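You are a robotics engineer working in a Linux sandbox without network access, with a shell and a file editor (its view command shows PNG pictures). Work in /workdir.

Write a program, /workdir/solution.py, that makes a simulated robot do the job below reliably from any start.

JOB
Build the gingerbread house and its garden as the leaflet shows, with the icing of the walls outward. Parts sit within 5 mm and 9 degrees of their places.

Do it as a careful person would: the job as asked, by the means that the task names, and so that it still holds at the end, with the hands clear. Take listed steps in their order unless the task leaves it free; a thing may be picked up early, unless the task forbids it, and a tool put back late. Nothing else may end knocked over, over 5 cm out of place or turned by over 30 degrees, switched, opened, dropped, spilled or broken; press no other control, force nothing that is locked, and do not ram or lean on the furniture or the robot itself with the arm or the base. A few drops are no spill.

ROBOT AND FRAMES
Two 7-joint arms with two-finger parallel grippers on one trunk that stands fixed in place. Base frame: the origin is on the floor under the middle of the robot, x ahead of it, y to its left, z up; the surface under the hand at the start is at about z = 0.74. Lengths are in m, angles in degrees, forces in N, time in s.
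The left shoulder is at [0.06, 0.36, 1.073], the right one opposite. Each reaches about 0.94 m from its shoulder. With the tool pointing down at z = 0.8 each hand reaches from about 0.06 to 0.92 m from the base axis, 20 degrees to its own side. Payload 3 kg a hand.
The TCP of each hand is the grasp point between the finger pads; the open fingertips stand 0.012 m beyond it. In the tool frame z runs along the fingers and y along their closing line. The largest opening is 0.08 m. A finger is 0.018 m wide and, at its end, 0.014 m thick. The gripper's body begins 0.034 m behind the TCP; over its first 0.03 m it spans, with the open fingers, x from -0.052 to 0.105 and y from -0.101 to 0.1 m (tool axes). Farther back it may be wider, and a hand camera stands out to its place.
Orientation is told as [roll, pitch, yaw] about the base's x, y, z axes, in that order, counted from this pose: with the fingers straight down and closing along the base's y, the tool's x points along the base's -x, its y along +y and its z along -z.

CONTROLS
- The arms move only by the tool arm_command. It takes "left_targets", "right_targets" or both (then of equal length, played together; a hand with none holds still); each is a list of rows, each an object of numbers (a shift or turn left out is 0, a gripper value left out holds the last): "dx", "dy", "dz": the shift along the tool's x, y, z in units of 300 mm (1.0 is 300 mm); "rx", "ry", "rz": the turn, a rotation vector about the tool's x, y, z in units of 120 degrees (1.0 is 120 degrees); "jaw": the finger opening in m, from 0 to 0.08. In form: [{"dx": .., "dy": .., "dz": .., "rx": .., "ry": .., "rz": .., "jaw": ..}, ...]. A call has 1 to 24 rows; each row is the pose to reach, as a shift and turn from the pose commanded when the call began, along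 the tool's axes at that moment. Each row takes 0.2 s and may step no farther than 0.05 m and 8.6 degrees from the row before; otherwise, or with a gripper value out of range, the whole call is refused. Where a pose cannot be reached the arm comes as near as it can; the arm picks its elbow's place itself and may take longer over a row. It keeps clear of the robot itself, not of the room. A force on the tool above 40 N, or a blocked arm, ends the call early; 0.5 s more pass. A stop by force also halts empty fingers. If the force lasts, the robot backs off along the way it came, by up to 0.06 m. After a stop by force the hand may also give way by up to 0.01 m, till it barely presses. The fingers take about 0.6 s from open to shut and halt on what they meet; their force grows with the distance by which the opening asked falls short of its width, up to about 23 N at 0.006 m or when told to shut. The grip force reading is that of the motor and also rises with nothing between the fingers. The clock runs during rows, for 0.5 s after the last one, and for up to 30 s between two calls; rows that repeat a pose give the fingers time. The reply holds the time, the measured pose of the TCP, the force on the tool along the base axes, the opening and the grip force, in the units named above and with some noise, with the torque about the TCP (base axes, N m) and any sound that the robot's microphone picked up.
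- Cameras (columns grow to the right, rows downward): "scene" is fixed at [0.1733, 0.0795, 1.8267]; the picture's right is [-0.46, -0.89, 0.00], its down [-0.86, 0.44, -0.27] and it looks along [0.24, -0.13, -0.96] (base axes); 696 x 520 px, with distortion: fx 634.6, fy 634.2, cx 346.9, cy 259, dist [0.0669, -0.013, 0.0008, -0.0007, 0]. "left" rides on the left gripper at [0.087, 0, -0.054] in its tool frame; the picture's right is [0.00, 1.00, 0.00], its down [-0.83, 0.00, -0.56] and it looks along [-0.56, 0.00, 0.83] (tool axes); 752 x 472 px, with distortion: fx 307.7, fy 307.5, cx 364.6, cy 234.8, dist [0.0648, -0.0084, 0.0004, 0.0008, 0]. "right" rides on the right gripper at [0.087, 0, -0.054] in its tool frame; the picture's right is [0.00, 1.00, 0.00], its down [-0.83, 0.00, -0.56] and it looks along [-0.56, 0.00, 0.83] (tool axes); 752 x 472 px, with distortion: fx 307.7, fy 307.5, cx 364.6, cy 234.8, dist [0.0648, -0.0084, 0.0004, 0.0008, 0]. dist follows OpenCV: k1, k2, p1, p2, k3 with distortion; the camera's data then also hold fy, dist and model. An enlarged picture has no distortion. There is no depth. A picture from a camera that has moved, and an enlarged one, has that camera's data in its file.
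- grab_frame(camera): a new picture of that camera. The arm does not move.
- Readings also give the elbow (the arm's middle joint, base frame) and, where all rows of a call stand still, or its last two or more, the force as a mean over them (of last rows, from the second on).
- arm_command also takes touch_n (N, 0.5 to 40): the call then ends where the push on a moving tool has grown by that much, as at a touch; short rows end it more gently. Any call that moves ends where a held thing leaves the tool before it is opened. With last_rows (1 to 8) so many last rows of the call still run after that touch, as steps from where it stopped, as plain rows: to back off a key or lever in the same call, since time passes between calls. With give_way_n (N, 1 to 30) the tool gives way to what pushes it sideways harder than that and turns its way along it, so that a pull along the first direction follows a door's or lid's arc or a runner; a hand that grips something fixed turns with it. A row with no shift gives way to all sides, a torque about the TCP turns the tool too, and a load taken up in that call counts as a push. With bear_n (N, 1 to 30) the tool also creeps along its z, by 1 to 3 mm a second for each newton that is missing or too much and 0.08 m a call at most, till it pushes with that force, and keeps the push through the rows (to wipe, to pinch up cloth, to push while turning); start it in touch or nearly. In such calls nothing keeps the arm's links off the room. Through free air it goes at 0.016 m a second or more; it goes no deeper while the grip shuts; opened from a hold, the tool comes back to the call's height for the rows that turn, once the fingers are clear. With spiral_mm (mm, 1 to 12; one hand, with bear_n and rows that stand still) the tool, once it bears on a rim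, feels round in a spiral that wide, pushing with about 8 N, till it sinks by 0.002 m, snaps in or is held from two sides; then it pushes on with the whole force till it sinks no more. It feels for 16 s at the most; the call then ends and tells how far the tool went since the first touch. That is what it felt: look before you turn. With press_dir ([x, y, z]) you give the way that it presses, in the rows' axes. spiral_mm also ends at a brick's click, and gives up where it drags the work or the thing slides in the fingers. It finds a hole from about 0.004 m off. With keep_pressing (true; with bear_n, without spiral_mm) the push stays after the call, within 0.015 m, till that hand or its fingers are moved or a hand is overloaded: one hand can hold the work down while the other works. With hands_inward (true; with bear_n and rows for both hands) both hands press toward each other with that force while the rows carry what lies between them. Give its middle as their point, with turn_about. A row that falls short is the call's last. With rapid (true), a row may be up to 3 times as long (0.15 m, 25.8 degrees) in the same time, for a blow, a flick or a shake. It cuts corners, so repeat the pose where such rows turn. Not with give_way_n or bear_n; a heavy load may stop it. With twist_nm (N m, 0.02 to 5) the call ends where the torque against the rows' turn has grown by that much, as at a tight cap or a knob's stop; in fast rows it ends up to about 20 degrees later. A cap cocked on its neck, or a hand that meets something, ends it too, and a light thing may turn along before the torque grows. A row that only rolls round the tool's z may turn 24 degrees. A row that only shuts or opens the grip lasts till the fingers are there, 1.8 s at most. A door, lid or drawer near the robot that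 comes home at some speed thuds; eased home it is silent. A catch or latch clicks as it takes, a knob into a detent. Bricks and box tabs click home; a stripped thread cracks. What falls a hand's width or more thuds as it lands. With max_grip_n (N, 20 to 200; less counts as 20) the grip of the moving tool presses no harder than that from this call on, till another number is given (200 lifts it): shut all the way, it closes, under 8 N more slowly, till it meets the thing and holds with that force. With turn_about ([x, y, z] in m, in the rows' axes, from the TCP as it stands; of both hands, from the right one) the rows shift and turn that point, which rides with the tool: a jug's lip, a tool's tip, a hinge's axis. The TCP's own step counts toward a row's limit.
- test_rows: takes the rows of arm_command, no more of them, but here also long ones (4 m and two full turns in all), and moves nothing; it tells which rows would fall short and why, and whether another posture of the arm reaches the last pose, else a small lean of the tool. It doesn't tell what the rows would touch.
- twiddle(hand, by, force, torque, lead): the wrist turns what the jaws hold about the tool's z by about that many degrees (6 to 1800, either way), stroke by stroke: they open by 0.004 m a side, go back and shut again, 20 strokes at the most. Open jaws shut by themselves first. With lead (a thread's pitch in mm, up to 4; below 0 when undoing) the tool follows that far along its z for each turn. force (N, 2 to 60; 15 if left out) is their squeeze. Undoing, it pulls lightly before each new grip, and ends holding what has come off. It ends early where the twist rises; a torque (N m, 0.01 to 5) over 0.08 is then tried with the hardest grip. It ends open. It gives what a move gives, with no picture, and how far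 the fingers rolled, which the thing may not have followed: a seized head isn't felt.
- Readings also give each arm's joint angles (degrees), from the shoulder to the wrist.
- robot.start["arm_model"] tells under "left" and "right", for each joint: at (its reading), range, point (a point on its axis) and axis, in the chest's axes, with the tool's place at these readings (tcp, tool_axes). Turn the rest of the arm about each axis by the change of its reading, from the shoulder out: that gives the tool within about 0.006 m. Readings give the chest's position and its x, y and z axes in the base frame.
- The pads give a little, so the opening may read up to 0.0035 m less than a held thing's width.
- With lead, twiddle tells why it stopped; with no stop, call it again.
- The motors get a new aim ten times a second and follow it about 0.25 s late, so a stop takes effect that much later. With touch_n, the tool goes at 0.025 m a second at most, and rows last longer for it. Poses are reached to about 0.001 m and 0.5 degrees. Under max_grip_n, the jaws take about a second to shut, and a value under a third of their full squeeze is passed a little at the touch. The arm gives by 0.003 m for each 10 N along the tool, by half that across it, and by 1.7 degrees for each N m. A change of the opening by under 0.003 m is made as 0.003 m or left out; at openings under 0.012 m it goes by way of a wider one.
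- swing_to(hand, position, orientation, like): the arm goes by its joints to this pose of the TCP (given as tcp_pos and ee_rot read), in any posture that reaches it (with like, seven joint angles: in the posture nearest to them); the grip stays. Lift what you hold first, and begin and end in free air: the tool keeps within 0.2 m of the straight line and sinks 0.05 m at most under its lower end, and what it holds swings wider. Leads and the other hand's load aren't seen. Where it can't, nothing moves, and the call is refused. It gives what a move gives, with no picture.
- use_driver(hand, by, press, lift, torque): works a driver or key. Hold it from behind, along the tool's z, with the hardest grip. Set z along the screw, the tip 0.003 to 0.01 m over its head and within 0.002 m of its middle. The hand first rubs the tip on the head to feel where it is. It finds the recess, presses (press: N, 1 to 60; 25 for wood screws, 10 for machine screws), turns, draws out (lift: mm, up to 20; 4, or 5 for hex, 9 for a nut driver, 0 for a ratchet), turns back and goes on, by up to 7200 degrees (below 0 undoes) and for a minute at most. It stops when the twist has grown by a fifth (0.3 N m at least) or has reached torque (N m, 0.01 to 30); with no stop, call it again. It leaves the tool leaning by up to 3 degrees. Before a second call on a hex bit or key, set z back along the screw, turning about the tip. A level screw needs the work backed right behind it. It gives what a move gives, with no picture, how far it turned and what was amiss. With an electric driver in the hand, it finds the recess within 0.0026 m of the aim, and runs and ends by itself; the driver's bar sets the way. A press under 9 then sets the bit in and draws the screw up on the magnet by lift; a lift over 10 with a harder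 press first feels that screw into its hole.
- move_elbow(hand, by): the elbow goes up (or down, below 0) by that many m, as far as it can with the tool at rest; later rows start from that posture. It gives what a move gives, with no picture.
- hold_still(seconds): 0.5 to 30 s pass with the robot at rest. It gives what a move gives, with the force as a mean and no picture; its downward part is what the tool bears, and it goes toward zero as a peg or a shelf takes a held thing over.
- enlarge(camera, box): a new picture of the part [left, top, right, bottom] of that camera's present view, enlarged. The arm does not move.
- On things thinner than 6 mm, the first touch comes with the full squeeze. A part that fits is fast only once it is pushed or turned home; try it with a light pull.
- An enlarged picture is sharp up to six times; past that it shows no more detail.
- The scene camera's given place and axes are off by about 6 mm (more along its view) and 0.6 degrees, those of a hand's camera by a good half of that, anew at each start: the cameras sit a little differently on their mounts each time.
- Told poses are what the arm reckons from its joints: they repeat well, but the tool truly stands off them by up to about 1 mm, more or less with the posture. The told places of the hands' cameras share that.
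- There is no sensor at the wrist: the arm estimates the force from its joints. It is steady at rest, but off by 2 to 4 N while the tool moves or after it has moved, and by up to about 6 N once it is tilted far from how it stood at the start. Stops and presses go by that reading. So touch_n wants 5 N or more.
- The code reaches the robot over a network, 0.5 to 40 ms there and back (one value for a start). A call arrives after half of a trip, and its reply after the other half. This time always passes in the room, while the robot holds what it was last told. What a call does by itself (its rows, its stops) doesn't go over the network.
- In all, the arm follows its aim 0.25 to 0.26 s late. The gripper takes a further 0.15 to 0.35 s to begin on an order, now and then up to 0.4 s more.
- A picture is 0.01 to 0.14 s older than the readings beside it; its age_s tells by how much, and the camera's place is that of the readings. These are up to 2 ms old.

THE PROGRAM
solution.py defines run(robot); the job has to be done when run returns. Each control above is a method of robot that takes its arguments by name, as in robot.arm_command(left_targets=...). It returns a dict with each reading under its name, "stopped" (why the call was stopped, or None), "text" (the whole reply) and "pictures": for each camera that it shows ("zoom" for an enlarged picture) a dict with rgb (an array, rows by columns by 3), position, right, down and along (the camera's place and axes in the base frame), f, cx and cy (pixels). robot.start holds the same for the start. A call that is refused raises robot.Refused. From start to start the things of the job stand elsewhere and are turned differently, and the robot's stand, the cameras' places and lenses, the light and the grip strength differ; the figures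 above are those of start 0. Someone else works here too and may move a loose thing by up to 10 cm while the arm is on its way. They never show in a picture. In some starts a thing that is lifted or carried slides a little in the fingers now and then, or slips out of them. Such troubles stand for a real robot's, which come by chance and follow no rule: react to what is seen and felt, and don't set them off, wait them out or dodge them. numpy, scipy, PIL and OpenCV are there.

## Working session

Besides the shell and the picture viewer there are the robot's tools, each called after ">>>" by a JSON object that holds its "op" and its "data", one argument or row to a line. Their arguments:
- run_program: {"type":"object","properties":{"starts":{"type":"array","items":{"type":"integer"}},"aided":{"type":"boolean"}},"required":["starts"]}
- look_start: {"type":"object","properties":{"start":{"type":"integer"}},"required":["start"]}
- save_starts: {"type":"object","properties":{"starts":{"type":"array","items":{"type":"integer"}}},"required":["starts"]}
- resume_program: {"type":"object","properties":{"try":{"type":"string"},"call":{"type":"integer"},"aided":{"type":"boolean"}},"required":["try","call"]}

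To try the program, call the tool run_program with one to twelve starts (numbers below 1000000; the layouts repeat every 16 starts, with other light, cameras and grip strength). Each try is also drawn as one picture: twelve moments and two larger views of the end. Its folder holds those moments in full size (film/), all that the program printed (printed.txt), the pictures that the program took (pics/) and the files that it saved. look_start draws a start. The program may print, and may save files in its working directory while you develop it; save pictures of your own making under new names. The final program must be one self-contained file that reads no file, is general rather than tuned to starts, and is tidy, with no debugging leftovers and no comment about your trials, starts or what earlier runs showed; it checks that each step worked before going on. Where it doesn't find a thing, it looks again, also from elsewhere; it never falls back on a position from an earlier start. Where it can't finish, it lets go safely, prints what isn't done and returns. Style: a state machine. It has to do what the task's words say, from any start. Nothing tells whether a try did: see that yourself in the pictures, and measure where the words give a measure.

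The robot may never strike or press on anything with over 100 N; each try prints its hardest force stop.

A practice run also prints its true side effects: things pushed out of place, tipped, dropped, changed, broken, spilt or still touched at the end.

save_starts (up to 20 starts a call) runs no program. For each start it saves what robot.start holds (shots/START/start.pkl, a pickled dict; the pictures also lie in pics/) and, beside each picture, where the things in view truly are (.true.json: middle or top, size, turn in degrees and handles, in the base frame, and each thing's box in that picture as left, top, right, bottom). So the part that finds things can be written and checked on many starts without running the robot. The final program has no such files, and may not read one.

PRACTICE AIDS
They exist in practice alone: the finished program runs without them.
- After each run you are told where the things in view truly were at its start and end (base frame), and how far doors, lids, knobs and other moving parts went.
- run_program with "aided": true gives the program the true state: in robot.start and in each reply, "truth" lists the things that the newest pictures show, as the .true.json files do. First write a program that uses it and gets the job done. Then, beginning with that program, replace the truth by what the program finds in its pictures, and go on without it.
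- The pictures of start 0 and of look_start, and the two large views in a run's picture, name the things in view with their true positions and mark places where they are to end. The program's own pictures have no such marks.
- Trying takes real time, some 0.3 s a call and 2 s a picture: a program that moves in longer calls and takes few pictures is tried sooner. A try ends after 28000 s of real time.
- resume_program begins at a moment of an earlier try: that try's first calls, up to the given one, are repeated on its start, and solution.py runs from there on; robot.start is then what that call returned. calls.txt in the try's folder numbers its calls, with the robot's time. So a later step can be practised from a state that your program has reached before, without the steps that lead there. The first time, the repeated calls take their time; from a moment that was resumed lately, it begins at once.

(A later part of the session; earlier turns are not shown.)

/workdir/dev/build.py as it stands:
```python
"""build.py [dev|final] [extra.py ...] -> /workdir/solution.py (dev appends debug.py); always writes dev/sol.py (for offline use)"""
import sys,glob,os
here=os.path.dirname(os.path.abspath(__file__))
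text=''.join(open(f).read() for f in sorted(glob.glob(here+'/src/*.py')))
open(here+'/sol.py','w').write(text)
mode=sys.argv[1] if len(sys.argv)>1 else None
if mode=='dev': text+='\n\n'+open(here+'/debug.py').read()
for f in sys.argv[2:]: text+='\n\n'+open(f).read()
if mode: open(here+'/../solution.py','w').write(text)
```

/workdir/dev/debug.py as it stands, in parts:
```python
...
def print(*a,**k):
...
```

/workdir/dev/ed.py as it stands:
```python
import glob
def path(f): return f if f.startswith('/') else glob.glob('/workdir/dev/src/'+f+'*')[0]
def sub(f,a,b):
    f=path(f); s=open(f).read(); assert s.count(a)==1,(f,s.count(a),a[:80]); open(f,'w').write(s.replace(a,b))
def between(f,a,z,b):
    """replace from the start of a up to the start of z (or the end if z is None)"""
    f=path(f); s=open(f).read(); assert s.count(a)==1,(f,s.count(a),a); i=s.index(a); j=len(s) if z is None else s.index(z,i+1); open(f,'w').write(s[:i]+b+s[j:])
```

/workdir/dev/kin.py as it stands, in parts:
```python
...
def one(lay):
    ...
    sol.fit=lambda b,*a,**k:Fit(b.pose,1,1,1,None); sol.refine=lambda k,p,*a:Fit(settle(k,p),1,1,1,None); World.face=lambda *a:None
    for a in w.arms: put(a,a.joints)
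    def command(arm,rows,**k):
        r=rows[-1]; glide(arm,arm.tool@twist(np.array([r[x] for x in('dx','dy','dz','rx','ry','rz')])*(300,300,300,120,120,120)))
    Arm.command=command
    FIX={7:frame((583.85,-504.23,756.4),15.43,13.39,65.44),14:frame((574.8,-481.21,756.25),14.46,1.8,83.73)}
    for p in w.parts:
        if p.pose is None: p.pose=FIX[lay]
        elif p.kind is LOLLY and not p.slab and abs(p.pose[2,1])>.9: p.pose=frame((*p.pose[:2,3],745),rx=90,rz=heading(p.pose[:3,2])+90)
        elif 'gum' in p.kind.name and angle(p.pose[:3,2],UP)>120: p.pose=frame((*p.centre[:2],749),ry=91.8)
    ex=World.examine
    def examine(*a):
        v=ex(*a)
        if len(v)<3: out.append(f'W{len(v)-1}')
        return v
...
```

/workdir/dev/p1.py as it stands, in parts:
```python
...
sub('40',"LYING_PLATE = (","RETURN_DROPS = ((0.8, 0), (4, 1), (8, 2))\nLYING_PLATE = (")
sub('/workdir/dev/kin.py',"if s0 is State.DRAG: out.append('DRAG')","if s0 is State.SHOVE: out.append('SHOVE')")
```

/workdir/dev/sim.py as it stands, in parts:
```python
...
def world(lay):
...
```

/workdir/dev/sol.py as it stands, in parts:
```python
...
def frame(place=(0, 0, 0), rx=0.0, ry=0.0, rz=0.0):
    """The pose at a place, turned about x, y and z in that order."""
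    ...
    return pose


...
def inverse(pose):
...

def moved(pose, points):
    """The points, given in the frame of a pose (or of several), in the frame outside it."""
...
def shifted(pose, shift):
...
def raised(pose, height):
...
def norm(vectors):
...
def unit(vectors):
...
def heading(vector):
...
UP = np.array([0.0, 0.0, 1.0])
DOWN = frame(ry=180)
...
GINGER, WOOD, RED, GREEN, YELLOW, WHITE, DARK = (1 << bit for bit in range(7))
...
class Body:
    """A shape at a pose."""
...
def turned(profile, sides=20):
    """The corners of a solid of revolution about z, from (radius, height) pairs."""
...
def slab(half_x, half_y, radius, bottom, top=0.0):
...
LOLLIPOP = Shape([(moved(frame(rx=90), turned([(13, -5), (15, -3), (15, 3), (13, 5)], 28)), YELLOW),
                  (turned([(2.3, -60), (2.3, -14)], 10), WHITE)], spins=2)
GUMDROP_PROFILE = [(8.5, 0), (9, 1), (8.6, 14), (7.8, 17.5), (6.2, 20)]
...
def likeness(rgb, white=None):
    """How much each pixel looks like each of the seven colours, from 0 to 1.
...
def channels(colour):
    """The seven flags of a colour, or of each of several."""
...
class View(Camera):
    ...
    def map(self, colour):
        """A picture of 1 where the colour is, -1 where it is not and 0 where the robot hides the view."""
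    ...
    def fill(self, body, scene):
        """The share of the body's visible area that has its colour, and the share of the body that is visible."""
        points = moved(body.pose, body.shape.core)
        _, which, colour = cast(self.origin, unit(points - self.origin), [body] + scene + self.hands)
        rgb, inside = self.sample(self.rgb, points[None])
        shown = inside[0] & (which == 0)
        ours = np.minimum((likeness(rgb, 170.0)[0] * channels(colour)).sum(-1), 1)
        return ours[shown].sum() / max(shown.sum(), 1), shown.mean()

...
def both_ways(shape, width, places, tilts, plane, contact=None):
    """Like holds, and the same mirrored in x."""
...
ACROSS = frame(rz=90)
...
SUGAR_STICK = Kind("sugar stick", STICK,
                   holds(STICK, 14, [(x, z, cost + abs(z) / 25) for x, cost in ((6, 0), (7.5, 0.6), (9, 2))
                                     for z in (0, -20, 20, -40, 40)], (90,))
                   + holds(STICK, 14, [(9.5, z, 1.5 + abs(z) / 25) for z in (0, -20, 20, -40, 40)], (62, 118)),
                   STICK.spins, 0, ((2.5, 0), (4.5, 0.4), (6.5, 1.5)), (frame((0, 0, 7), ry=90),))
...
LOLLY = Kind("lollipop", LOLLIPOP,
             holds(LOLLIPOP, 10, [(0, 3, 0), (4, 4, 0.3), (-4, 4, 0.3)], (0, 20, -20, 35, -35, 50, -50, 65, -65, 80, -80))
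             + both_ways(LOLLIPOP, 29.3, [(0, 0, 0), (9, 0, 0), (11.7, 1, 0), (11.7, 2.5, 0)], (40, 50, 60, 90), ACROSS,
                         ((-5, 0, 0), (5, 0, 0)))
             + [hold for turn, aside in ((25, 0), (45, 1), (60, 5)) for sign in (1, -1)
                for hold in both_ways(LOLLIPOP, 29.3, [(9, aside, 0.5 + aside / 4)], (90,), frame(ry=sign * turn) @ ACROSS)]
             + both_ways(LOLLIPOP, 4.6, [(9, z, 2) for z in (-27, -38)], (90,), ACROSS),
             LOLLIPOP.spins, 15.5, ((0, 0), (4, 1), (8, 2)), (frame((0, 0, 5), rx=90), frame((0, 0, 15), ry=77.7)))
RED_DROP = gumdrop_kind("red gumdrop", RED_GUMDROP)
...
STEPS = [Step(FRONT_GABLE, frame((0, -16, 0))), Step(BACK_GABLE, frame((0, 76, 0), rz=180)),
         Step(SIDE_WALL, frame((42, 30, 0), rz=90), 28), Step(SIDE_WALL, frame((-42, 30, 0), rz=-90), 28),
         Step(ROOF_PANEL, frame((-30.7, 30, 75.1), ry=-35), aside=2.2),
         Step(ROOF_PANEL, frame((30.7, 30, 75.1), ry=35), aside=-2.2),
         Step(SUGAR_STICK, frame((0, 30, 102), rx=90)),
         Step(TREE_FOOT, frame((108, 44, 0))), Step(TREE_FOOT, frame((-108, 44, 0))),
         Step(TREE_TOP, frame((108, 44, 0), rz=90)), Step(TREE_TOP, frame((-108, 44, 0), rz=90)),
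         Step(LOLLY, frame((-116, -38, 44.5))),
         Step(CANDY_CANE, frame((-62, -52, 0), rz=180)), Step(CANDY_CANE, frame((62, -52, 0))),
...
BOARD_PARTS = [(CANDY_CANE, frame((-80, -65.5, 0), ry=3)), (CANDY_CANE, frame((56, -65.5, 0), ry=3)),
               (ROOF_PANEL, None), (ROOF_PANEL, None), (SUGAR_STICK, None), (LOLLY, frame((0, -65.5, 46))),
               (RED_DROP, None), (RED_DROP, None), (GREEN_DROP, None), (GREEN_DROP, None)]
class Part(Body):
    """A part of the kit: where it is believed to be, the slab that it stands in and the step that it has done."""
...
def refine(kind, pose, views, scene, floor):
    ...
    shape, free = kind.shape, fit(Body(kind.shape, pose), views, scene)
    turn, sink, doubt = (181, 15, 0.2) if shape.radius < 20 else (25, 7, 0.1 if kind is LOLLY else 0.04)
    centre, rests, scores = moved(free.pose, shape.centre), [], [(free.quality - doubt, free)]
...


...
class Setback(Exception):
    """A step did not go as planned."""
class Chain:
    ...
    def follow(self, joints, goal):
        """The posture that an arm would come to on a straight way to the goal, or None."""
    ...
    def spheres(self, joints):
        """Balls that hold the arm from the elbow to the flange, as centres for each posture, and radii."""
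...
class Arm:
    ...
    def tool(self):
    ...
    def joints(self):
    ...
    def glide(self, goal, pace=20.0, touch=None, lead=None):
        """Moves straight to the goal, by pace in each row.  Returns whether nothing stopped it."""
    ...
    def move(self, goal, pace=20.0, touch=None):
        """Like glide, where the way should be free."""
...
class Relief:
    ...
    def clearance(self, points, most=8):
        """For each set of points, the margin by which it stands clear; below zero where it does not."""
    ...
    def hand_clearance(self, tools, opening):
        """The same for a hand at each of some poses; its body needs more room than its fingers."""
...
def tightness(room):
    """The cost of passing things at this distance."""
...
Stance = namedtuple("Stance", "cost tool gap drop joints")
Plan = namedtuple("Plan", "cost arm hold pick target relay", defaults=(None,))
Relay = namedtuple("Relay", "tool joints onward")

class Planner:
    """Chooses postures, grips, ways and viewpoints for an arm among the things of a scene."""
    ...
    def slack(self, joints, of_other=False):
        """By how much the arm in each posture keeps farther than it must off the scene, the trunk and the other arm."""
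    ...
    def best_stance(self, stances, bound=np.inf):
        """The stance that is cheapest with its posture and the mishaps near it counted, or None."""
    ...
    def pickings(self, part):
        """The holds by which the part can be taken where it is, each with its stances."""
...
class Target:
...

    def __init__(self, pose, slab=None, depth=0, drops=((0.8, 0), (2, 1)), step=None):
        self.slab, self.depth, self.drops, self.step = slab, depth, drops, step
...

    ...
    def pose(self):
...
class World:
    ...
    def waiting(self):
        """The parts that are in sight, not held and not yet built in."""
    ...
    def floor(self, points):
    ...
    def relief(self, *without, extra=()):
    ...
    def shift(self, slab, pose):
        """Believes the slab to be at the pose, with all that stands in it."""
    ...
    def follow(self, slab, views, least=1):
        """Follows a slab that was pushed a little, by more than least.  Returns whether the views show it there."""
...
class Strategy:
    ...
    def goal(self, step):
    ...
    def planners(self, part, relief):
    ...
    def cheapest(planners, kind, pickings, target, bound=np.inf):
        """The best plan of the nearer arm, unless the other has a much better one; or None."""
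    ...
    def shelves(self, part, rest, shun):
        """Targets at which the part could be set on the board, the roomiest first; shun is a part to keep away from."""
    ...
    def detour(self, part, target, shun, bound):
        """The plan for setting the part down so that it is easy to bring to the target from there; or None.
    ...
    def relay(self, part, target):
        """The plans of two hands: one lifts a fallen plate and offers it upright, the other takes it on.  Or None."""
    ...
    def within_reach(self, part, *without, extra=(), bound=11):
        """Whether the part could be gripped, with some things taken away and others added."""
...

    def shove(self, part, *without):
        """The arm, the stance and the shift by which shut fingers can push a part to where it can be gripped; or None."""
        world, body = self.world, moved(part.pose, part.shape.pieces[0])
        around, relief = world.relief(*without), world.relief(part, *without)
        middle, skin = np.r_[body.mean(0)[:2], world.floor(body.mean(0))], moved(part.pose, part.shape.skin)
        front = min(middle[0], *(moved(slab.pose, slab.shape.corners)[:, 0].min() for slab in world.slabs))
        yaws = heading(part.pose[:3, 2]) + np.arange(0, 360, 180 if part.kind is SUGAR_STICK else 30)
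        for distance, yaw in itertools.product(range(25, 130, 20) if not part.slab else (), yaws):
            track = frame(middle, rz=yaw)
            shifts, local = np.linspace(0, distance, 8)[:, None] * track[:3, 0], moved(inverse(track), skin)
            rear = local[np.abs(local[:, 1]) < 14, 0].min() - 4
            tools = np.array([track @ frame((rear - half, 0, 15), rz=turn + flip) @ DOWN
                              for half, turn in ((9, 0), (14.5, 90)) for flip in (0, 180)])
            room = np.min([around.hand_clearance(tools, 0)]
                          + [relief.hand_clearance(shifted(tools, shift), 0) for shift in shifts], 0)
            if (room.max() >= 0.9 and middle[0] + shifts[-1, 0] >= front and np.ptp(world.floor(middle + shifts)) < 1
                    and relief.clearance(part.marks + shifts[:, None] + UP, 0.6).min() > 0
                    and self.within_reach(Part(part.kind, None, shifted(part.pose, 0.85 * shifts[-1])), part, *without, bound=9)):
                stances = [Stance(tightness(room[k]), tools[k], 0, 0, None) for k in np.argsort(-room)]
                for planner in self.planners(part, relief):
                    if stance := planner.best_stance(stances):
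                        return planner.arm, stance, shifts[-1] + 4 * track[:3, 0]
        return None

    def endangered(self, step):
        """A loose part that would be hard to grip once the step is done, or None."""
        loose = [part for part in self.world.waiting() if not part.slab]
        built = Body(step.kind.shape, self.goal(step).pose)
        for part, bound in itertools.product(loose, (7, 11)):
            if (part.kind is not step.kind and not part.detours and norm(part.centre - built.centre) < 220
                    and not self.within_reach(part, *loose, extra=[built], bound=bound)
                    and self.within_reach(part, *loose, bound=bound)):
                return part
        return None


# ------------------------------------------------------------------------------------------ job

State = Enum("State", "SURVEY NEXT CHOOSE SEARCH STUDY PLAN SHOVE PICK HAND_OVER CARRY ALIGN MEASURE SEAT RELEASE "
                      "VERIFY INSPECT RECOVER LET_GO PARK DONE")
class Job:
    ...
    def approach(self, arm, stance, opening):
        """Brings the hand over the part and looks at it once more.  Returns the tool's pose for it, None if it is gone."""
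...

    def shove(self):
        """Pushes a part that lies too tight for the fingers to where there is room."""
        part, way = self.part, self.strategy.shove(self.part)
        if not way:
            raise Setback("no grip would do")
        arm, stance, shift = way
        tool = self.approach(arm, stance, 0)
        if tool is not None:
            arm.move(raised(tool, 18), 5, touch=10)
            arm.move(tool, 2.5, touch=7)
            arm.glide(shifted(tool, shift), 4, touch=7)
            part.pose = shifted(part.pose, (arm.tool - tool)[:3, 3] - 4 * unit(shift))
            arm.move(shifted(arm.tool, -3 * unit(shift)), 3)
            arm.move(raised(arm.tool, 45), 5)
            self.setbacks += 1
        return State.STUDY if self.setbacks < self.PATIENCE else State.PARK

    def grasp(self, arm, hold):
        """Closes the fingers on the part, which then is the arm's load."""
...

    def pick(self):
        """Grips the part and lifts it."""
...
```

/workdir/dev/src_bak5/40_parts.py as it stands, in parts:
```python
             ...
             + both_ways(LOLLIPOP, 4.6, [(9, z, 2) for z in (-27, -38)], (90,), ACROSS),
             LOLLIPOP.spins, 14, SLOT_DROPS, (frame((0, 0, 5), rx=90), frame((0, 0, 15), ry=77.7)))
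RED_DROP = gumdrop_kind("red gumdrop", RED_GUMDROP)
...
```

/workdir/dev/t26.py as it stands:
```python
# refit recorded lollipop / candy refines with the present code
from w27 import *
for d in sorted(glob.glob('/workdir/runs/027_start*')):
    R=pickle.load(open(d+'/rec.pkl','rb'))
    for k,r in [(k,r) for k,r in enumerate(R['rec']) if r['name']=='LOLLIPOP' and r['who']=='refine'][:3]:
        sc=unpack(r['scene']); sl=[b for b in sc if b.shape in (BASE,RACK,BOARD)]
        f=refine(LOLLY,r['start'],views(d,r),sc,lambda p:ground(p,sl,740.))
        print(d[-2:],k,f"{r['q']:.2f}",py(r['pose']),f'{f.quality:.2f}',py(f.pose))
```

View /workdir/pics/a.png

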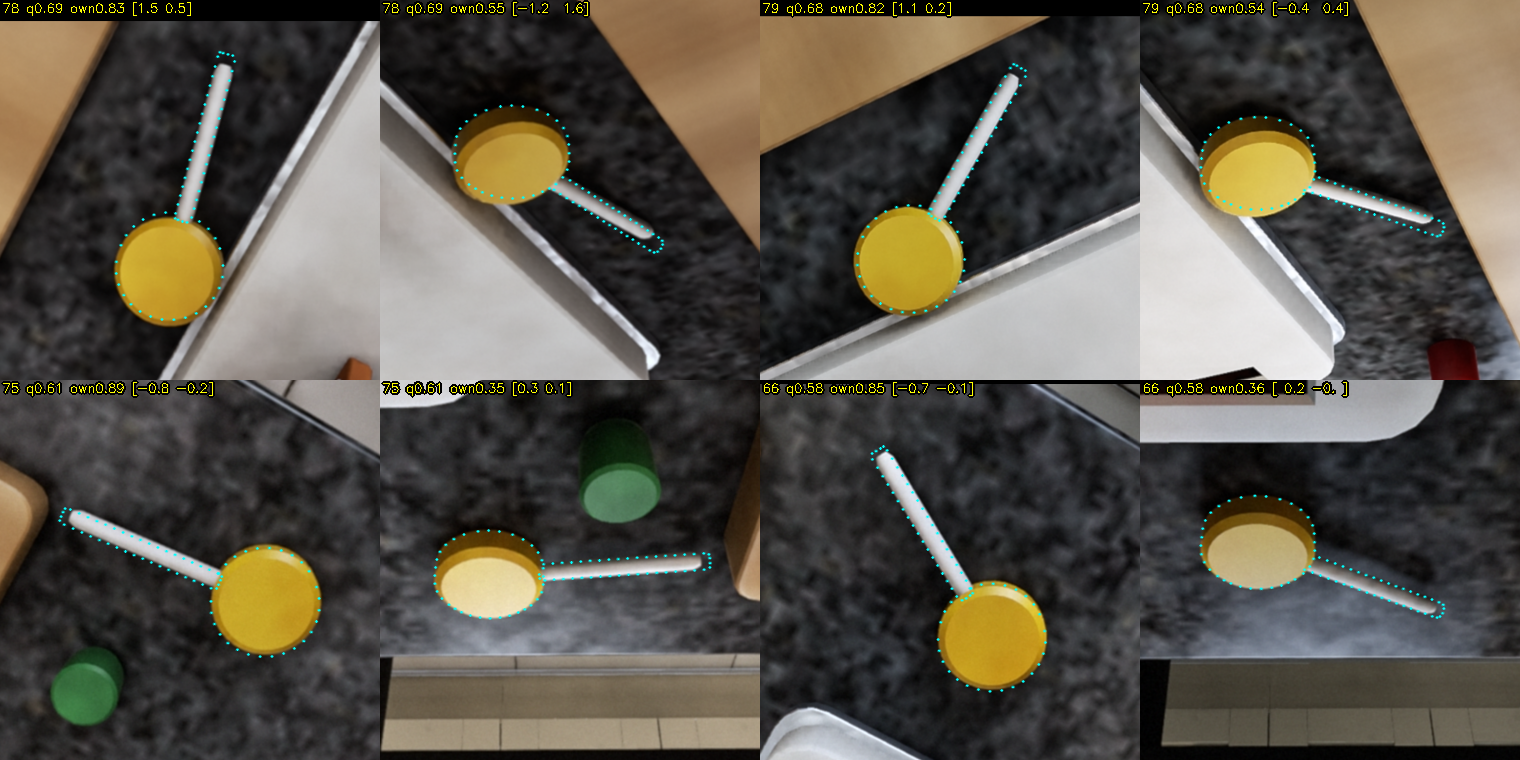

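```bash
cd /workdir/dev; cat > p2.py <<'E'
from ed import *
sub('20',"(turned([(2.3, -60), (2.3, -14)], 10), WHITE)","(turned([(1.2, -58), (2.2, -56.8), (2.2, -14)], 10), WHITE)")
sub('40',"LOLLIPOP.spins, 15.5,","LOLLIPOP.spins, 14,")
sub('40',"ry=77.7","ry=77.2")
sub('40',"frame((-116, -38, 44.5))","frame((-116, -38, 44.3))")
sub('40',"frame((0, -65.5, 46))","frame((0, -65.5, 44.8))")
sub('40',"0.1 if kind is LOLLY else 0.04)","0.05)")
E
python p2.py; cd ..; python dev/build.py; cd dev; python t26.py 2>&1 | grep -v Gimbal | grep -e "^7[589]" -e "^6[679]"
```

```text
66 43 0.95 [ 410.3 -177.7  746.2  -92.4  -12.3  -25.9] 0.98 [ 410.8 -179.6  748.1  -89.4  -14.1  -28.7]
66 285 0.52 [ 411.4 -178.8  745.4   90.     0.   150.5] 0.67 [ 411.9 -178.8  745.5   90.2   -0.1  150.2]
66 297 0.88 [ 410.7 -179.1  744.8   90.     0.   150.5] 0.94 [ 410.7 -179.1  744.9   90.     0.1  150.5]
67 43 0.96 [ 283.2 -202.   744.9   90.5  -13.2  -66.8] 0.97 [ 284.2 -203.   746.4   90.   -14.2  -66.3]
67 254 0.85 [ 285.1 -203.6  745.9   89.8   -0.   -65.7] 0.95 [ 285.1 -203.6  746.    90.    -0.   -65.7]
67 260 0.73 [ 519.  -248.2  764.3   90.1    0.  -136.9] 0.82 [ 518.7 -248.1  764.1   90.2    0.  -137. ]
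69 43 0.97 [ 413.4 -132.5  748.2   83.1   16.1   58.7] 0.95 [ 413.5 -132.1  744.9   90.    -0.    62.1]
69 267 0.80 [ 414.2 -132.5  744.6   90.3   -0.    62.6] 0.98 [ 414.2 -132.5  744.6   90.4   -0.    62.7]
69 268 0.78 [ 413.4 -132.6  745.    90.2   -0.    62.6] 0.95 [ 413.5 -132.6  744.9   90.4    0.    62.7]
75 43 0.95 [ 395.1 -196.9  746.8  -89.   -10.1    5.5] 0.92 [ 394.8 -196.   745.3   90.     0.  -174.5]
75 261 0.60 [ 396.  -196.4  745.4   90.2   -0.1 -174.5] 0.67 [ 395.6 -196.3  745.1   90.2   -0.1 -174.7]
75 263 0.00 [ 401.1 -199.3  744.9   90.    -0.  -178.2] 0.00 [ 400.9 -198.2  744.8   90.    -0.  -177.5]
78 42 0.96 [ 500.6 -264.1  745.6   89.8    0.   107.9] 0.97 [ 500.2 -264.6  745.9   89.7    0.   107.7]
78 146 0.94 [ 500.7 -264.   745.6   89.8    0.   108. ] 0.96 [ 500.3 -264.4  745.9   89.7    0.   107.8]
78 273 0.77 [ 499.7 -265.7  749.    82.1    1.1  104.1] 0.87 [ 500.2 -266.8  748.4   85.2  -10.8  105.5]
79 43 0.95 [ 515.  -123.6  745.8   89.7    0.   123.4] 0.97 [ 514.9 -124.   745.9   89.6    0.   123.1]
79 255 0.76 [ 514.5 -126.3  749.4   82.1    2.6  119.4] 0.85 [ 515.3 -126.9  748.4   84.9  -11.2  121.1]
79 256 0.77 [ 513.7 -127.   749.1   82.9    2.9  120.3] 0.84 [ 514.2 -127.   748.5   85.   -11.7  121.1]
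```

```bash
cd /workdir/dev; cat > p3.py <<'E'
from ed import *
sub('30','''        ours = np.minimum((likeness(rgb, 170.0)[0] * channels(colour)).sum(-1), 1)''','''        ours = np.minimum((likeness(rgb, 170.0)[0] * channels(colour | WOOD * (colour == YELLOW))).sum(-1), 1)''')
sub('30','''        """The share of the body's visible area that has its colour, and the share of the body that is visible."""''','''        """The share of the body's visible area that has its colour, and the share of the body that is visible.

        In glare, yellow looks like wood.
        """''')
sub('/workdir/dev/kin.py',"        elif p.kind is LOLLY and not p.slab and abs","        elif p.kind is LOLLY and lay in (14,15): p.pose={14:frame((500.2,-266.8,748.4),85.2,-10.8,105.5),15:frame((515.3,-126.9,748.4),84.9,-11.2,121.1)}[lay]\n        elif p.kind is LOLLY and not p.slab and abs")
E
python p3.py; cd ..; python dev/build.py; cd dev; nproc; OMP_NUM_THREADS=1 timeout 570 python kin.py 0 5 14 15 11 8 2>&1 | grep -v -e Gimbal -e warn
```

```text
2
0 0:l0.6 1:l0.9 2:l0.8 3:l1.1 4:r1.3 5:r1.4 6:(PLAN 14s) r7.5>(red g) (PLAN 13s) SHOVE r11.8 7:l1.0 8:l1.7 9:l2.3 10:l2.2 11:r1.5 12:r2.9 13:r2.2 14:r6.5 15:r6.7 16:l3.4 17:r3.6 18:l2.7 19:l6.0 | moves 357 cpu 180
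5 0:l1.0 1:l0.9 2:l1.2 3:l1.4 4:r1.1 5:r1.6 6:(PLAN 13s) [SHOVE:no grip would do] SHOVE (PLAN 14s) [SHOVE:no grip would do] SHOVE (PLAN 13s) [SHOVE:no grip would do] SHOVE 7:l2.2 8:l2.1 9:l2.2 10:l2.1 11:r5.3>(lolli) r6.7 12:r2.4 13:r3.3 14:r6.3 15:r6.3 16:r5.0 17:r6.7 18:r3.3 19:l6.0 | moves 343 cpu 222
15 0:l0.6 1:l0.8 2:l0.8 3:l1.0 4:r1.4 5:r1.3 6:r4.6 7:l1.2 8:l1.7 9:l2.2 10:l2.2 11:r11.8>(lolli) r6.5 12:r3.2 13:r2.0 14:r6.8 15:r6.6 16:r4.8 17:r6.9>(red g) (PLAN 23s) r3.6 18:l2.9 19:l5.5 | moves 354 cpu 155
14 0:l0.6 1:l1.1 2:l0.9 3:l1.2 4:r1.1 5:r1.5 6:r5.8 7:l1.4 8:l2.1 9:l2.4 10:l2.2 11:(PLAN 17s) [SHOVE:no grip would do] SHOVE (PLAN 17s) [SHOVE:no grip would do] SHOVE (PLAN 16s) [SHOVE:no grip would do] SHOVE 12:r2.7 13:r6.1 14:r6.4 15:r6.6 16:l3.3 17:r7.6>(red g) (PLAN 29s) r4.5 18:l2.8 19:r3.4 | moves 325 cpu 217
11 0:l1.1 1:l0.4 2:l0.6 3:l0.9 4:r1.3 5:r1.2 6:r4.6 7:l1.3 8:l0.9 9:l2.0 10:l2.1 11:r4.3>(lolli) r6.1 12:r1.7 13:r2.4 14:r6.5 15:r7.2 16:r8.1>(green) r2.9 17:r3.4 18:l2.7 19:r4.2 | moves 350 cpu 127
8 0:l0.6 1:l0.8 2:l0.8 3:l0.4 4:r1.6 5:r2.4 6:r6.4 7:l0.9 8:l1.1 9:l1.9 10:l1.9 11:r2.7 12:r1.8 13:r1.9 14:r6.3 15:r6.4 16:r2.8 17:r3.1 18:l3.3 19:l4.1 | moves 310 cpu 120
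```

```bash
cd /workdir/dev; cat > t28.py <<'E'
from sim import *
import warnings; warnings.filterwarnings('ignore')
def py(T): return np.r_[T[:3,3],Rotation.from_matrix(T[:3,:3]).as_euler('xyz',degrees=True)].round(1)
def best(j,p,*wo,extra=()):
    pl=j.strategy.planners(p,j.world.relief(p,*wo,extra=extra)); o=[(round(float(h.cost+b.cost),1),h.width,py(h.tool@DOWN).tolist(),b.gap) for h,s in pl[0].pickings(p) for x in pl if (b:=x.best_stance(s))]
    return min(o) if o else None
for lay,kind in ((5,SUGAR_STICK),(14,LOLLY),(15,LOLLY)):
    j=world(lay); w=j.world; p=[p for p in w.parts if p.kind is kind][0]
    if kind is LOLLY: p.pose={14:frame((500.2,-266.8,748.4),85.2,-10.8,105.5),15:frame((515.3,-126.9,748.4),84.9,-11.2,121.1)}[lay]
    loose=[q for q in w.waiting() if not q.slab]; al=[q for q in w.waiting() if q.slab is not w.rack]
    print(lay,py(p.pose),'now',best(j,p),'\n  no loose',best(j,p,*loose),'\n  no canes',best(j,p,*al))
    for n in (1,2,3,4,5,6,8,9,10,11):
        if STEPS[n-1].kind is kind: break
        ex=[Body(s.kind.shape,w.base.pose@s.goal) for s in STEPS[:n]]
        print('  built',n,best(j,p,*al,extra=ex))
E
python t28.py
```

```text
5 [ 315.8 -111.5  747.   179.1   89.9  -31.5] now (3.2, 14, [7.5, 0.0, 0.0, -0.0, 90.0, 0.0], 4) 
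  no loose (3.2, 14, [7.5, 0.0, 0.0, -0.0, 90.0, 0.0], 4) 
  no canes (3.2, 14, [7.5, 0.0, 0.0, -0.0, 90.0, 0.0], 4)
  built 1 (3.2, 14, [7.5, 0.0, 0.0, -0.0, 90.0, 0.0], 4)
  built 2 None
  built 3 None
  built 4 None
  built 5 None
  built 6 None
  built 8 None
  built 9 None
  built 10 None
  built 11 None
14 [ 500.2 -266.8  748.4   85.2  -10.8  105.5] now None 
  no loose None 
  no canes None
  built 1 None
  built 2 None
  built 3 None
  built 4 None
  built 5 None
  built 6 None
  built 8 None
  built 9 None
  built 10 None
  built 11 None
15 [ 515.3 -126.9  748.4   84.9  -11.2  121.1] now (10.0, 29.3, [-0.7, -9.0, 0.7, -90.0, -45.0, -180.0], 3) 
  no loose (10.0, 29.3, [-0.7, -9.0, 0.7, -90.0, -45.0, -180.0], 3) 
  no canes (10.0, 29.3, [-0.7, -9.0, 0.7, -90.0, -45.0, -180.0], 3)
  built 1 (10.0, 29.3, [-0.7, -9.0, 0.7, -90.0, -45.0, -180.0], 3)
  built 2 (10.0, 29.3, [-0.7, -9.0, 0.7, -90.0, -45.0, -180.0], 3)
  built 3 (10.0, 29.3, [-0.7, -9.0, 0.7, -90.0, -45.0, -180.0], 3)
  built 4 (10.0, 29.3, [-0.7, -9.0, 0.7, -90.0, -45.0, -180.0], 3)
  built 5 (10.0, 29.3, [-0.7, -9.0, 0.7, -90.0, -45.0, -180.0], 3)
  built 6 (10.0, 29.3, [-0.7, -9.0, 0.7, -90.0, -45.0, -180.0], 3)
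  built 8 (10.0, 29.3, [-0.7, -9.0, 0.7, -90.0, -45.0, -180.0], 3)
  built 9 (10.0, 29.3, [-0.7, -9.0, 0.7, -90.0, -45.0, -180.0], 3)
  built 10 (10.0, 29.3, [-0.7, -9.0, 0.7, -90.0, -45.0, -180.0], 3)
  built 11 (10.0, 29.3, [-0.7, -9.0, 0.7, -90.0, -45.0, -180.0], 3)
```

```bash
cd /workdir/dev; cat > p4.py <<'E'
from ed import *
between('65',"    def shove(self","    def endangered(",'''    def shove(self, part, *without):
        """The arm, the stance and the shift by which shut fingers can push a part to where it can be gripped; or None.

        The part is taken to slide on the ground, and to turn the more the farther off its middle it is pushed.
        """
        if part.slab:
            return None
        world, body, skin = self.world, moved(part.pose, part.shape.pieces[0]), moved(part.pose, part.shape.skin)
        around, relief = world.relief(*without), world.relief(part, *without)
        middle, inertia = np.r_[body.mean(0)[:2], world.floor(body.mean(0))], body[:, :2].var(0).sum() / 2
        front = min(middle[0], *(moved(slab.pose, slab.shape.corners)[:, 0].min() for slab in world.slabs))
        pushes = []
        for yaw, aside in itertools.product(range(0, 360, 90 if part.kind is SUGAR_STICK else 30), (0, 5, -5, 42, -42)):
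            track = frame(middle, rz=heading(part.pose[:3, 2]) + yaw)
            met = moved(inverse(track), skin)
            met = met[np.abs(met[:, 1] - aside) < 9]
            if len(met) > 3:
                rear, lever = met[met[:, 0] < met[:, 0].min() + 1, :2].mean(0)
                tools = np.array([track @ frame((rear - 4 - half, aside, 14.2), rz=turn + flip) @ DOWN
                                  for half, turn in ((9, 0), (14.5, 90)) for flip in (0, 180)])
                pushes += [(track[:3, 0], lever, tools[free]) for free in [around.hand_clearance(tools, 0) >= 1.5] if free.any()]
        for distance, (way, lever, tools) in itertools.product(range(15, 130, 15), pushes):
            travel = np.linspace(0, distance, 8) / (lever ** 2 + inertia)
            poses = np.array([frame(middle + inertia * share * way, rz=-np.degrees(lever * share)) @ frame(-middle) @ part.pose
                              for share in travel])
            end = poses[-1] @ inverse(part.pose) @ frame(middle)
            if (abs(lever * travel[-1]) > 0.8 or end[0, 3] < front - 1 or abs(world.floor(end[:3, 3]) - middle[2]) > 1
                    or relief.clearance(moved(poses, part.shape.core) + UP, 0.6).min() <= 0):
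                continue
            room = np.min([relief.hand_clearance(shifted(tools, share * way), 0) for share in np.linspace(0, distance + 4, 8)], 0)
            if room.max() >= 1.5 and self.within_reach(Part(part.kind, None, poses[-1]), part, *without, bound=9):
                stances = [Stance(tightness(room[k]), tools[k], 0, 0, None) for k in np.argsort(-room)]
                for planner in self.planners(part, relief):
                    if stance := planner.best_stance(stances):
                        return Shove(planner.arm, stance, (distance + 4) * way, poses[-1])
        return None

''')
sub('60','''Relay = namedtuple''','''Shove = namedtuple("Shove", "arm stance shift outcome")
Relay = namedtuple''')
between('70',"    def shove(self):","    def grasp(",'''    def shove(self):
        """Pushes a part that lies too tight for the fingers to where there is room."""
        shove = self.strategy.shove(self.part)
        if not shove:
            raise Setback("no grip would do")
        arm, tool = shove.arm, self.approach(shove.arm, shove.stance, 0)
        if tool is not None:
            arm.move(raised(tool, 18), 5, touch=10)
            arm.move(tool, 2.5, touch=7)
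            arm.glide(shifted(tool, shove.shift), 4, touch=7)
            if norm((arm.tool - tool)[:3, 3]) > norm(shove.shift) / 2:
                self.part.pose = shove.outcome
            arm.move(shifted(arm.tool, -3 * unit(shove.shift)), 3)
            arm.move(raised(arm.tool, 45), 5)
            self.setbacks += 1
        return State.STUDY if self.setbacks < self.PATIENCE else State.PARK

''')
E
python p4.py; cd ..; python dev/build.py; cd dev; cat > t29.py <<'E'
from sim import *
import warnings,time; warnings.filterwarnings('ignore')
def py(T): return np.r_[T[:3,3],Rotation.from_matrix(T[:3,:3]).as_euler('xyz',degrees=True)].round(1)
def build(j,n):
    w=j.world
    for s in STEPS[:n]:
        q=[q for q in w.parts if q.kind is s.kind and q.step is None][0]; q.pose,q.slab,q.step=w.base.pose@s.goal,w.base,s
j=world(5); w=j.world; S=j.strategy; p=[p for p in w.parts if p.kind is SUGAR_STICK][0]; build(j,1)
pl=S.planners(p,w.relief(p)); pk=pl[0].pickings(p)
for t in S.shelves(p,p.kind.rests[0],w.parts[1]): print(py(inverse(w.board.pose)@t.pose),(q:=S.cheapest(pl,p.kind,pk,t)) and q.cost)
for lay,kind,n in ((5,SUGAR_STICK,6),(0,SUGAR_STICK,6),(14,LOLLY,11),(15,LOLLY,11)):
    j=world(lay); w=j.world; p=[p for p in w.parts if p.kind is kind][0]
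    for q in w.parts:
        if q.pose is None: q.pose=w.parts[12].pose
    if kind is LOLLY: p.pose={14:frame((500.2,-266.8,748.4),85.2,-10.8,105.5),15:frame((515.3,-126.9,748.4),84.9,-11.2,121.1)}[lay]
    build(j,n); t=time.process_time(); s=j.strategy.shove(p)
    print(lay,py(p.pose),s and (s.arm.name,py(s.stance.tool@DOWN),s.shift.round(),py(s.outcome)),round(time.process_time()-t,1))
E
python t29.py
```

```text
5 [ 315.8 -111.5  747.   179.1   89.9  -31.5] None 0.7
0 [ 470.2 -173.2  747.4 -161.    90.  -157. ] None 1.0
14 [ 500.2 -266.8  748.4   85.2  -10.8  105.5] None 0.5
15 [ 515.3 -126.9  748.4   84.9  -11.2  121.1] None 0.5
```

```bash
cd /workdir/dev; cat > p5.py <<'E'
from ed import *
between('65','''        for _ in range(4):
            spot =''',"    def detour(",'''        yaws, used = range(0, 360, 360 if len(part.kind.spins) > 2 and rest[2, 2] > 0.99 else 45), []
        for spot in spots[np.argsort(-room)]:
            if len(used) < 4 and all(norm(spot - other) >= 55 for other in used):
                poses = np.array([frame(spot, rz=heading(board.pose[:3, 0]) + yaw) @ rest for yaw in yaws])
                points = moved(poses, part.shape.skin)
                fits = ((np.abs(moved(inverse(board.pose), points)[..., :2]) < (112, 147)).all((1, 2))
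                        & (relief.clearance(points + 9 * UP) >= 8))
                used += [spot] * bool(fits.any())
                yield from map(Target, poses[fits])

''')
E
python p5.py; cd ..; python dev/build.py; cd dev; sed -e 's/^            if (abs(lever \* travel/            if distance in(30,90): print("   ",distance,way.round(1),round(lever),len(tools),round(abs(lever*travel[-1]),1),end[0,3]<front-1,relief.clearance(moved(poses, part.shape.core) + UP, 0.6).round(1))\n&/' sol.py > /tmp/sol.py; cp sol.py /tmp/sol_keep.py; cp /tmp/sol.py sol.py; python t29.py | cut -c1-150 | tail -70; cp /tmp/sol_keep.py sol.py
```

```text
[-15.   15.    7.  142.1  90.  142.1] 6.136189564069512
[-15.   15.    7.  -37.9  90.  142.1] 5.90740099270553
[ 45.   15.    7.  142.1  90.  142.1] 12.974440363439085
[ 45.   15.    7.  -37.9  90.  142.1] None
[   0.  -120.     7.   142.1   90.   142.1] 4.828872555395943
[   0.  -120.     7.   -37.9   90.   142.1] 4.765813744808142
[-45.   75.    7.   52.1  90.  142.1] None
[ -45.    75.     7.  -127.9   90.   142.1] None
    30 [ 0.9 -0.5  0. ] 0 2 0.0 False [  0.6   0.6   0.6   0.6   0.6  -8.4  -8.5 -14.6]
    30 [ 0.9 -0.5  0. ] -3 2 0.0 False [ 0.6  0.6  0.6  0.6  0.6  0.6 -8.4 -8.5]
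    30 [0.5 0.9 0. ] 42 4 0.4 False [  0.6   0.6 -11.1 -16.1 -16.1 -16.1 -16.7 -16.7]
    90 [ 0.9 -0.5  0. ] 0 2 0.0 False [  0.6   0.6  -8.5 -14.6 -30.6 -34.8 -34.5 -33.8]
    90 [ 0.9 -0.5  0. ] -3 2 0.1 False [  0.6   0.6  -8.4 -14.6 -29.5 -34.7 -34.5 -33.8]
    90 [0.5 0.9 0. ] 42 4 1.1 False [  0.6 -16.1 -16.7 -16.7 -16.7 -16.8 -16.8 -16.8]
5 [ 315.8 -111.5  747.   179.1   89.9  -31.5] None 0.6
    30 [-0.1  1.   0. ] -42 2 0.4 False [  0.6   0.6   0.6   0.6 -14.2 -16.3 -17.  -17. ]
    30 [-1.  -0.1  0. ] 0 1 0.0 False [  0.6   0.6   0.6   0.6   0.6 -11.5 -13.5 -15.5]
    30 [-1.  -0.1  0. ] 3 1 0.0 False [  0.6   0.6   0.6   0.6   0.6  -5.9  -9.9 -11.9]
    90 [-0.1  1.   0. ] -42 2 1.1 False [  0.6   0.6 -17.  -17.1 -17.1 -17.1 -17.1 -17.1]
    90 [-1.  -0.1  0. ] 0 1 0.0 False [  0.6   0.6 -13.5 -16.  -13.6 -16.4 -17.3 -17.6]
    90 [-1.  -0.1  0. ] 3 1 0.1 False [  0.6   0.6  -9.9 -13.1 -13.1 -16.1 -17.3 -17.6]
0 [ 470.2 -173.2  747.4 -161.    90.  -157. ] None 0.8
    30 [1.  0.3 0. ] 1 4 0.2 False [  0.6   0.6   0.6 -10.3 -10.3 -10.3 -10.9 -11.1]
    30 [1.  0.3 0. ] 1 4 0.2 False [  0.6   0.6   0.6 -10.3 -10.3 -10.3 -10.9 -11.1]
    30 [1.  0.3 0. ] 1 4 0.2 False [  0.6   0.6   0.6 -10.3 -10.3 -10.3 -10.9 -11.1]
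    30 [0.3 1.  0. ] 0 1 0.0 False [  0.6 -10.9 -11.9 -11.9 -13.9 -13.9 -15.1 -21.7]
    30 [0.3 1.  0. ] 1 1 0.3 False [  0.6 -10.3 -11.9 -11.9 -13.9 -14.9 -15.1 -36.8]
    30 [0.3 1.  0. ] 0 1 0.1 False [  0.6 -10.9 -11.1 -11.9 -13.9 -13.9 -15.1 -15.7]
    30 [-0.3  1.   0. ] 1 2 0.3 False [  0.6 -10.9 -11.9 -11.9 -13.9 -14.9 -15.1 -15.7]
    30 [-0.3  1.   0. ] 1 2 0.3 False [  0.6 -10.9 -11.9 -11.9 -13.9 -14.9 -15.1 -15.7]
    30 [-0.3  1.   0. ] 0 2 0.1 False [  0.6 -10.9 -11.9 -11.9 -13.9 -13.9 -15.1 -15.7]
    30 [-0.3  1.   0. ] 41 2 0.7 False [  0.6   0.6   0.6   0.6   0.6 -14.5 -14.9 -14.9]
    30 [-0.7  0.7  0. ] -1 4 0.2 False [  0.6   0.6 -10.9 -11.9 -11.9 -13.1 -13.9 -14.4]
    30 [-0.7  0.7  0. ] 0 2 0.0 False [  0.6 -10.3 -10.9 -11.9 -11.9 -13.9 -13.9 -14.4]
    30 [-0.7  0.7  0. ] -1 4 0.4 False [  0.6   0.6 -10.9 -11.9 -11.9 -13.1 -13.9 -14.4]
    90 [1.  0.3 0. ] 1 4 0.5 False [  0.6 -10.3 -10.9 -11.9 -11.9 -14.9 -22.5 -14.9]
    90 [1.  0.3 0. ] 1 4 0.5 False [  0.6 -10.3 -10.9 -11.9 -11.9 -14.9 -22.5 -14.9]
    90 [1.  0.3 0. ] 1 4 0.5 False [  0.6 -10.3 -10.9 -11.9 -11.9 -14.9 -22.5 -14.9]
    90 [0.3 1.  0. ] 0 1 0.1 False [  0.6 -11.9 -15.1 -68.6 -85.2 -88.3 -77.1 -59.5]
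    90 [0.3 1.  0. ] 1 1 1.0 False [  0.6 -11.9 -15.1 -58.7 -85.7 -87.9 -81.1 -93.5]
    90 [0.3 1.  0. ] 0 1 0.4 False [  0.6 -11.9 -15.1 -63.9 -85.6 -88.7 -77.1 -60.1]
    90 [-0.3  1.   0. ] 1 2 0.8 False [  0.6 -11.9 -15.1 -15.7 -34.7 -17.1 -15.7 -78.5]
    90 [-0.3  1.   0. ] 1 2 0.8 False [  0.6 -11.9 -15.1 -15.7 -34.7 -17.1 -15.7 -78.5]
    90 [-0.3  1.   0. ] 0 2 0.2 False [  0.6 -11.9 -15.1 -15.7 -33.3 -15.7 -15.7 -72.4]
    90 [-0.3  1.   0. ] 41 2 2.1 False [  0.6   0.6 -14.9 -14.9 -14.9 -14.9 -21.  -71. ]
    90 [-0.7  0.7  0. ] -1 4 0.6 False [  0.6 -11.9 -13.9 -15.7 -15.7 -15.7 -15.7 -15.7]
    90 [-0.7  0.7  0. ] 0 2 0.0 False [  0.6 -11.9 -13.9 -15.7 -15.7 -15.7 -15.7 -15.7]
    90 [-0.7  0.7  0. ] -1 4 1.1 False [  0.6 -11.9 -13.9 -15.7 -15.7 -15.7 -15.7 -15.7]
14 [ 500.2 -266.8  748.4   85.2  -10.8  105.5] None 0.4
    30 [-0.  1.  0.] 0 2 0.0 False [  0.6 -11.3 -12.4 -13.6 -13.7 -15.  -16.3 -16.3]
    30 [-0.  1.  0.] 1 2 0.3 False [  0.6 -11.3 -12.4 -13.6 -14.5 -15.  -15.7 -16.3]
    30 [-0.  1.  0.] 0 2 0.1 False [  0.6 -11.3 -12.4 -13.6 -13.7 -15.  -16.3 -16.3]
    30 [-0.5  0.9  0. ] 0 1 0.1 False [  0.6 -11.3 -11.3 -12.4 -13.6 -14.5 -15.  -16.3]
    30 [-0.9  0.5  0. ] 0 1 0.0 False [  0.6   0.6 -11.3 -11.3 -11.3 -12.4 -12.8 -13.6]
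    30 [ 0.5 -0.9  0. ] -41 1 0.7 False [  0.6   0.6   0.6 -13.4 -13.4 -13.5 -13.5 -13.5]
    90 [-0.  1.  0.] 0 2 0.1 False [  0.6 -13.6 -16.3 -16.3 -16.3 -16.3 -16.3 -74.4]
    90 [-0.  1.  0.] 1 2 1.0 False [  0.6 -13.6 -15.7 -16.3 -16.3 -16.3 -16.3 -74.6]
    90 [-0.  1.  0.] 0 2 0.4 False [  0.6 -13.6 -16.3 -16.3 -16.3 -16.3 -16.3 -74.1]
    90 [-0.5  0.9  0. ] 0 1 0.2 False [  0.6 -12.4 -15.  -16.3 -16.3 -16.3 -16.3 -16.3]
    90 [-0.9  0.5  0. ] 0 1 0.0 False [  0.6 -11.3 -12.8 -13.7 -15.  -16.3 -16.3 -16.3]
    90 [ 0.5 -0.9  0. ] -41 1 2.1 False [  0.6 -13.4 -13.5 -13.5 -13.5 -13.5   0.6   0.6]
15 [ 515.3 -126.9  748.4   84.9  -11.2  121.1] None 0.3
```

```bash
cd /workdir/dev; cat > p6.py <<'E'
from ed import *
sub('40',"             + both_ways(LOLLIPOP, 4.6, [(9, z, 2) for z in (-27, -38)], (90,), ACROSS),",
"""             + [hold for roll in (79, 90, 101)
                for hold in both_ways(LOLLIPOP, 4.4, [(9.5, z, 1.5) for z in (-27, -38, -48)], (90,), frame(rz=roll))],""")
sub('60',"drops=((0.8, 0), (2, 1)), step=None","drops=((0.8, 0), (2, 1), (4, 2)), step=None")
sub('65',"body[:, :2].var(0).sum() / 2","body[:, :2].var(0).sum() / 3")
between('65',"        pushes = []\n","            met = moved(inverse(track)",'''        yaws = [heading(part.pose[:3, 2]) + yaw for yaw in range(0, 360, 90 if part.kind is SUGAR_STICK else 45)]
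        yaws += [heading(slab.pose[:3, 0]) + yaw for slab in world.slabs for yaw in range(0, 360, 90)
                 if norm(slab.centre - middle) < 220 and part.kind is not SUGAR_STICK]
        pushes = []
        for yaw, aside in itertools.product(yaws, (0, 6, -6, 42, -42)):
            track = frame(middle, rz=yaw)
''')
sub('65',"                tools = np.array([track @ frame((rear - 4","                lever *= abs(lever) > 8\n                tools = np.array([track @ frame((rear - 4")
sub('65',"range(15, 130, 15), pushes","(12, 24, 40, 60, 85, 115, 150), pushes")
E
python p6.py; cd ..; python dev/build.py; cd dev; python t28.py | cut -c1-120 | grep -v -e "built [3589]" -e "built 10"; python t29.py | tail -4
```

```text
5 [ 315.8 -111.5  747.   179.1   89.9  -31.5] now (3.2, 14, [7.5, 0.0, 0.0, -0.0, 90.0, 0.0], 4) 
  no loose (3.2, 14, [7.5, 0.0, 0.0, -0.0, 90.0, 0.0], 4) 
  no canes (3.2, 14, [7.5, 0.0, 0.0, -0.0, 90.0, 0.0], 4)
  built 1 (3.2, 14, [7.5, 0.0, 0.0, -0.0, 90.0, 0.0], 4)
  built 2 None
  built 4 None
  built 6 None
  built 11 None
14 [ 500.2 -266.8  748.4   85.2  -10.8  105.5] now (6.2, 4.4, [-1.8, -9.3, -38.0, 79.0, -90.0, 0.0], 4) 
  no loose (6.2, 4.4, [-1.8, -9.3, -38.0, 79.0, -90.0, 0.0], 4) 
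  no canes (6.2, 4.4, [-1.8, -9.3, -38.0, 79.0, -90.0, 0.0], 4)
  built 1 (6.2, 4.4, [-1.8, -9.3, -38.0, 79.0, -90.0, 0.0], 4)
  built 2 (6.2, 4.4, [-1.8, -9.3, -38.0, 79.0, -90.0, 0.0], 4)
  built 4 (6.2, 4.4, [-1.8, -9.3, -38.0, 79.0, -90.0, 0.0], 4)
  built 6 (6.2, 4.4, [-1.8, -9.3, -38.0, 79.0, -90.0, 0.0], 4)
  built 11 (6.2, 4.4, [-1.8, -9.3, -38.0, 79.0, -90.0, 0.0], 4)
15 [ 515.3 -126.9  748.4   84.9  -11.2  121.1] now (3.5, 4.4, [-1.8, -9.3, -27.0, 101.0, 90.0, 0.0], 7) 
  no loose (3.5, 4.4, [-1.8, -9.3, -27.0, 101.0, 90.0, 0.0], 7) 
  no canes (3.5, 4.4, [-1.8, -9.3, -27.0, 79.0, -90.0, 0.0], 7)
  built 1 (3.5, 4.4, [-1.8, -9.3, -27.0, 79.0, -90.0, 0.0], 7)
  built 2 (3.5, 4.4, [-1.8, -9.3, -27.0, 79.0, -90.0, 0.0], 7)
  built 4 (3.5, 4.4, [-1.8, -9.3, -27.0, 79.0, -90.0, 0.0], 7)
  built 6 (3.5, 4.4, [-1.8, -9.3, -27.0, 79.0, -90.0, 0.0], 7)
  built 11 (3.5, 4.4, [-1.8, -9.3, -27.0, 79.0, -90.0, 0.0], 7)
5 [ 315.8 -111.5  747.   179.1   89.9  -31.5] None 0.9
0 [ 470.2 -173.2  747.4 -161.    90.  -157. ] None 1.3
14 [ 500.2 -266.8  748.4   85.2  -10.8  105.5] None 1.8
15 [ 515.3 -126.9  748.4   84.9  -11.2  121.1] None 0.5
```

```bash
cd /workdir/dev; cat > t30.py <<'E'
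from sim import *
import warnings,time; warnings.filterwarnings('ignore')
def py(T): return np.r_[T[:3,3],Rotation.from_matrix(T[:3,:3]).as_euler('xyz',degrees=True)].round()
def build(j,n):
    w=j.world
    for s in STEPS[:n]:
        q=[q for q in w.parts if q.kind is s.kind and q.step is None][0]; q.pose,q.slab,q.step=w.base.pose@s.goal,w.base,s
rng=np.random.default_rng(0)
for lay,n,where in ((1,0,'b'),(2,2,'b'),(3,7,'r'),(4,9,'r'),(5,18,'r'),(6,19,'r')):
    j=world(lay); w=j.world; build(j,n); s=STEPS[n]; p=[p for p in w.parts if p.kind is s.kind and p.step is None][0]; p.slab=None
    at=w.base.pose@frame((0,-70,0)) if where=='b' else w.rack.pose@frame((0,-30 if n>10 else 5,0))
    p.pose=at@frame(rz=rng.choice([90,-90])+rng.uniform(-20,20) if where=='b' else rng.uniform(-20,20))@LYING_PLATE[rng.integers(2)]@frame((0,0,-20))
    t=time.process_time(); r=j.strategy.relay(p,j.strategy.goal(s))
    print(lay,s.kind.name,len(s.kind.holds),r and (r.arm.name,round(r.cost,1),r.pick.gap,py(r.relay.tool@DOWN),r.relay.joints.round(),py(r.relay.onward.hold.tool@DOWN),round(r.relay.onward.cost,1)),round(time.process_time()-t,1))
    if r:
        g=Planner(r.arm,w.relief(p)); T=r.relay.onward; g.others=T.pick.joints[None]
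        c,ra=g.chain.spheres(r.relay.joints[None]); c2,rb=T.arm.chain.spheres(T.pick.joints[None])
        up=T.arm.chain.follow(T.pick.joints,raised(T.pick.tool,200)); g.others=up[None]
        print('     arms',(norm(c[0][:,None]-c2[0])-ra[:,None]-rb).min().round(),'slack above',g.slack(r.relay.joints[None],True))
E
python t30.py
```

```text
1 front gable 20 ('left', np.float64(4.9), 7, array([ 439., -262.,  958., -120.,  -90.,    0.]), array([  21.,   47.,   30.,   94.,   84.,   66., -138.]), array([  0.,   0.,  70.,   0.,  15., 180.]), np.float64(0.7)) 1.8
     arms 156.0 slack above [[0. 0. 0. 0.]]
2 side wall 14 None 0.2
3 lower tree half 26 None 0.2
4 upper tree half 38 ('right', np.float64(6.9), 7, array([450., 313., 971., 120., -90.,   0.]), array([  25.,   53.,   31.,   82.,   81.,   63., -132.]), array([   0.,    0.,   65.,    0.,    0., -180.]), np.float64(2.3)) 5.2
     arms 143.0 slack above [[0. 0. 0. 0.]]
5 fence 74 ('right', np.float64(8.1), 7, array([442., 310., 958., 120., -90.,   0.]), array([  25.,   53.,   31.,   84.,   82.,   63., -134.]), array([ 0.,  0., 22.,  0., 30.,  0.]), np.float64(3.5)) 4.1
     arms 121.0 slack above [[0. 0. 0. 0.]]
6 fence 74 ('left', np.float64(7.7), 7, array([ 549., -315.,  958., -120.,  -90.,    0.]), array([  26.,   71.,   32.,   53.,   67.,   68., -118.]), array([  0.,   0.,  32.,   0.,  15., 180.]), np.float64(3.2)) 2.7
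     arms 131.0 slack above [[0. 0. 0. 0.]]
```

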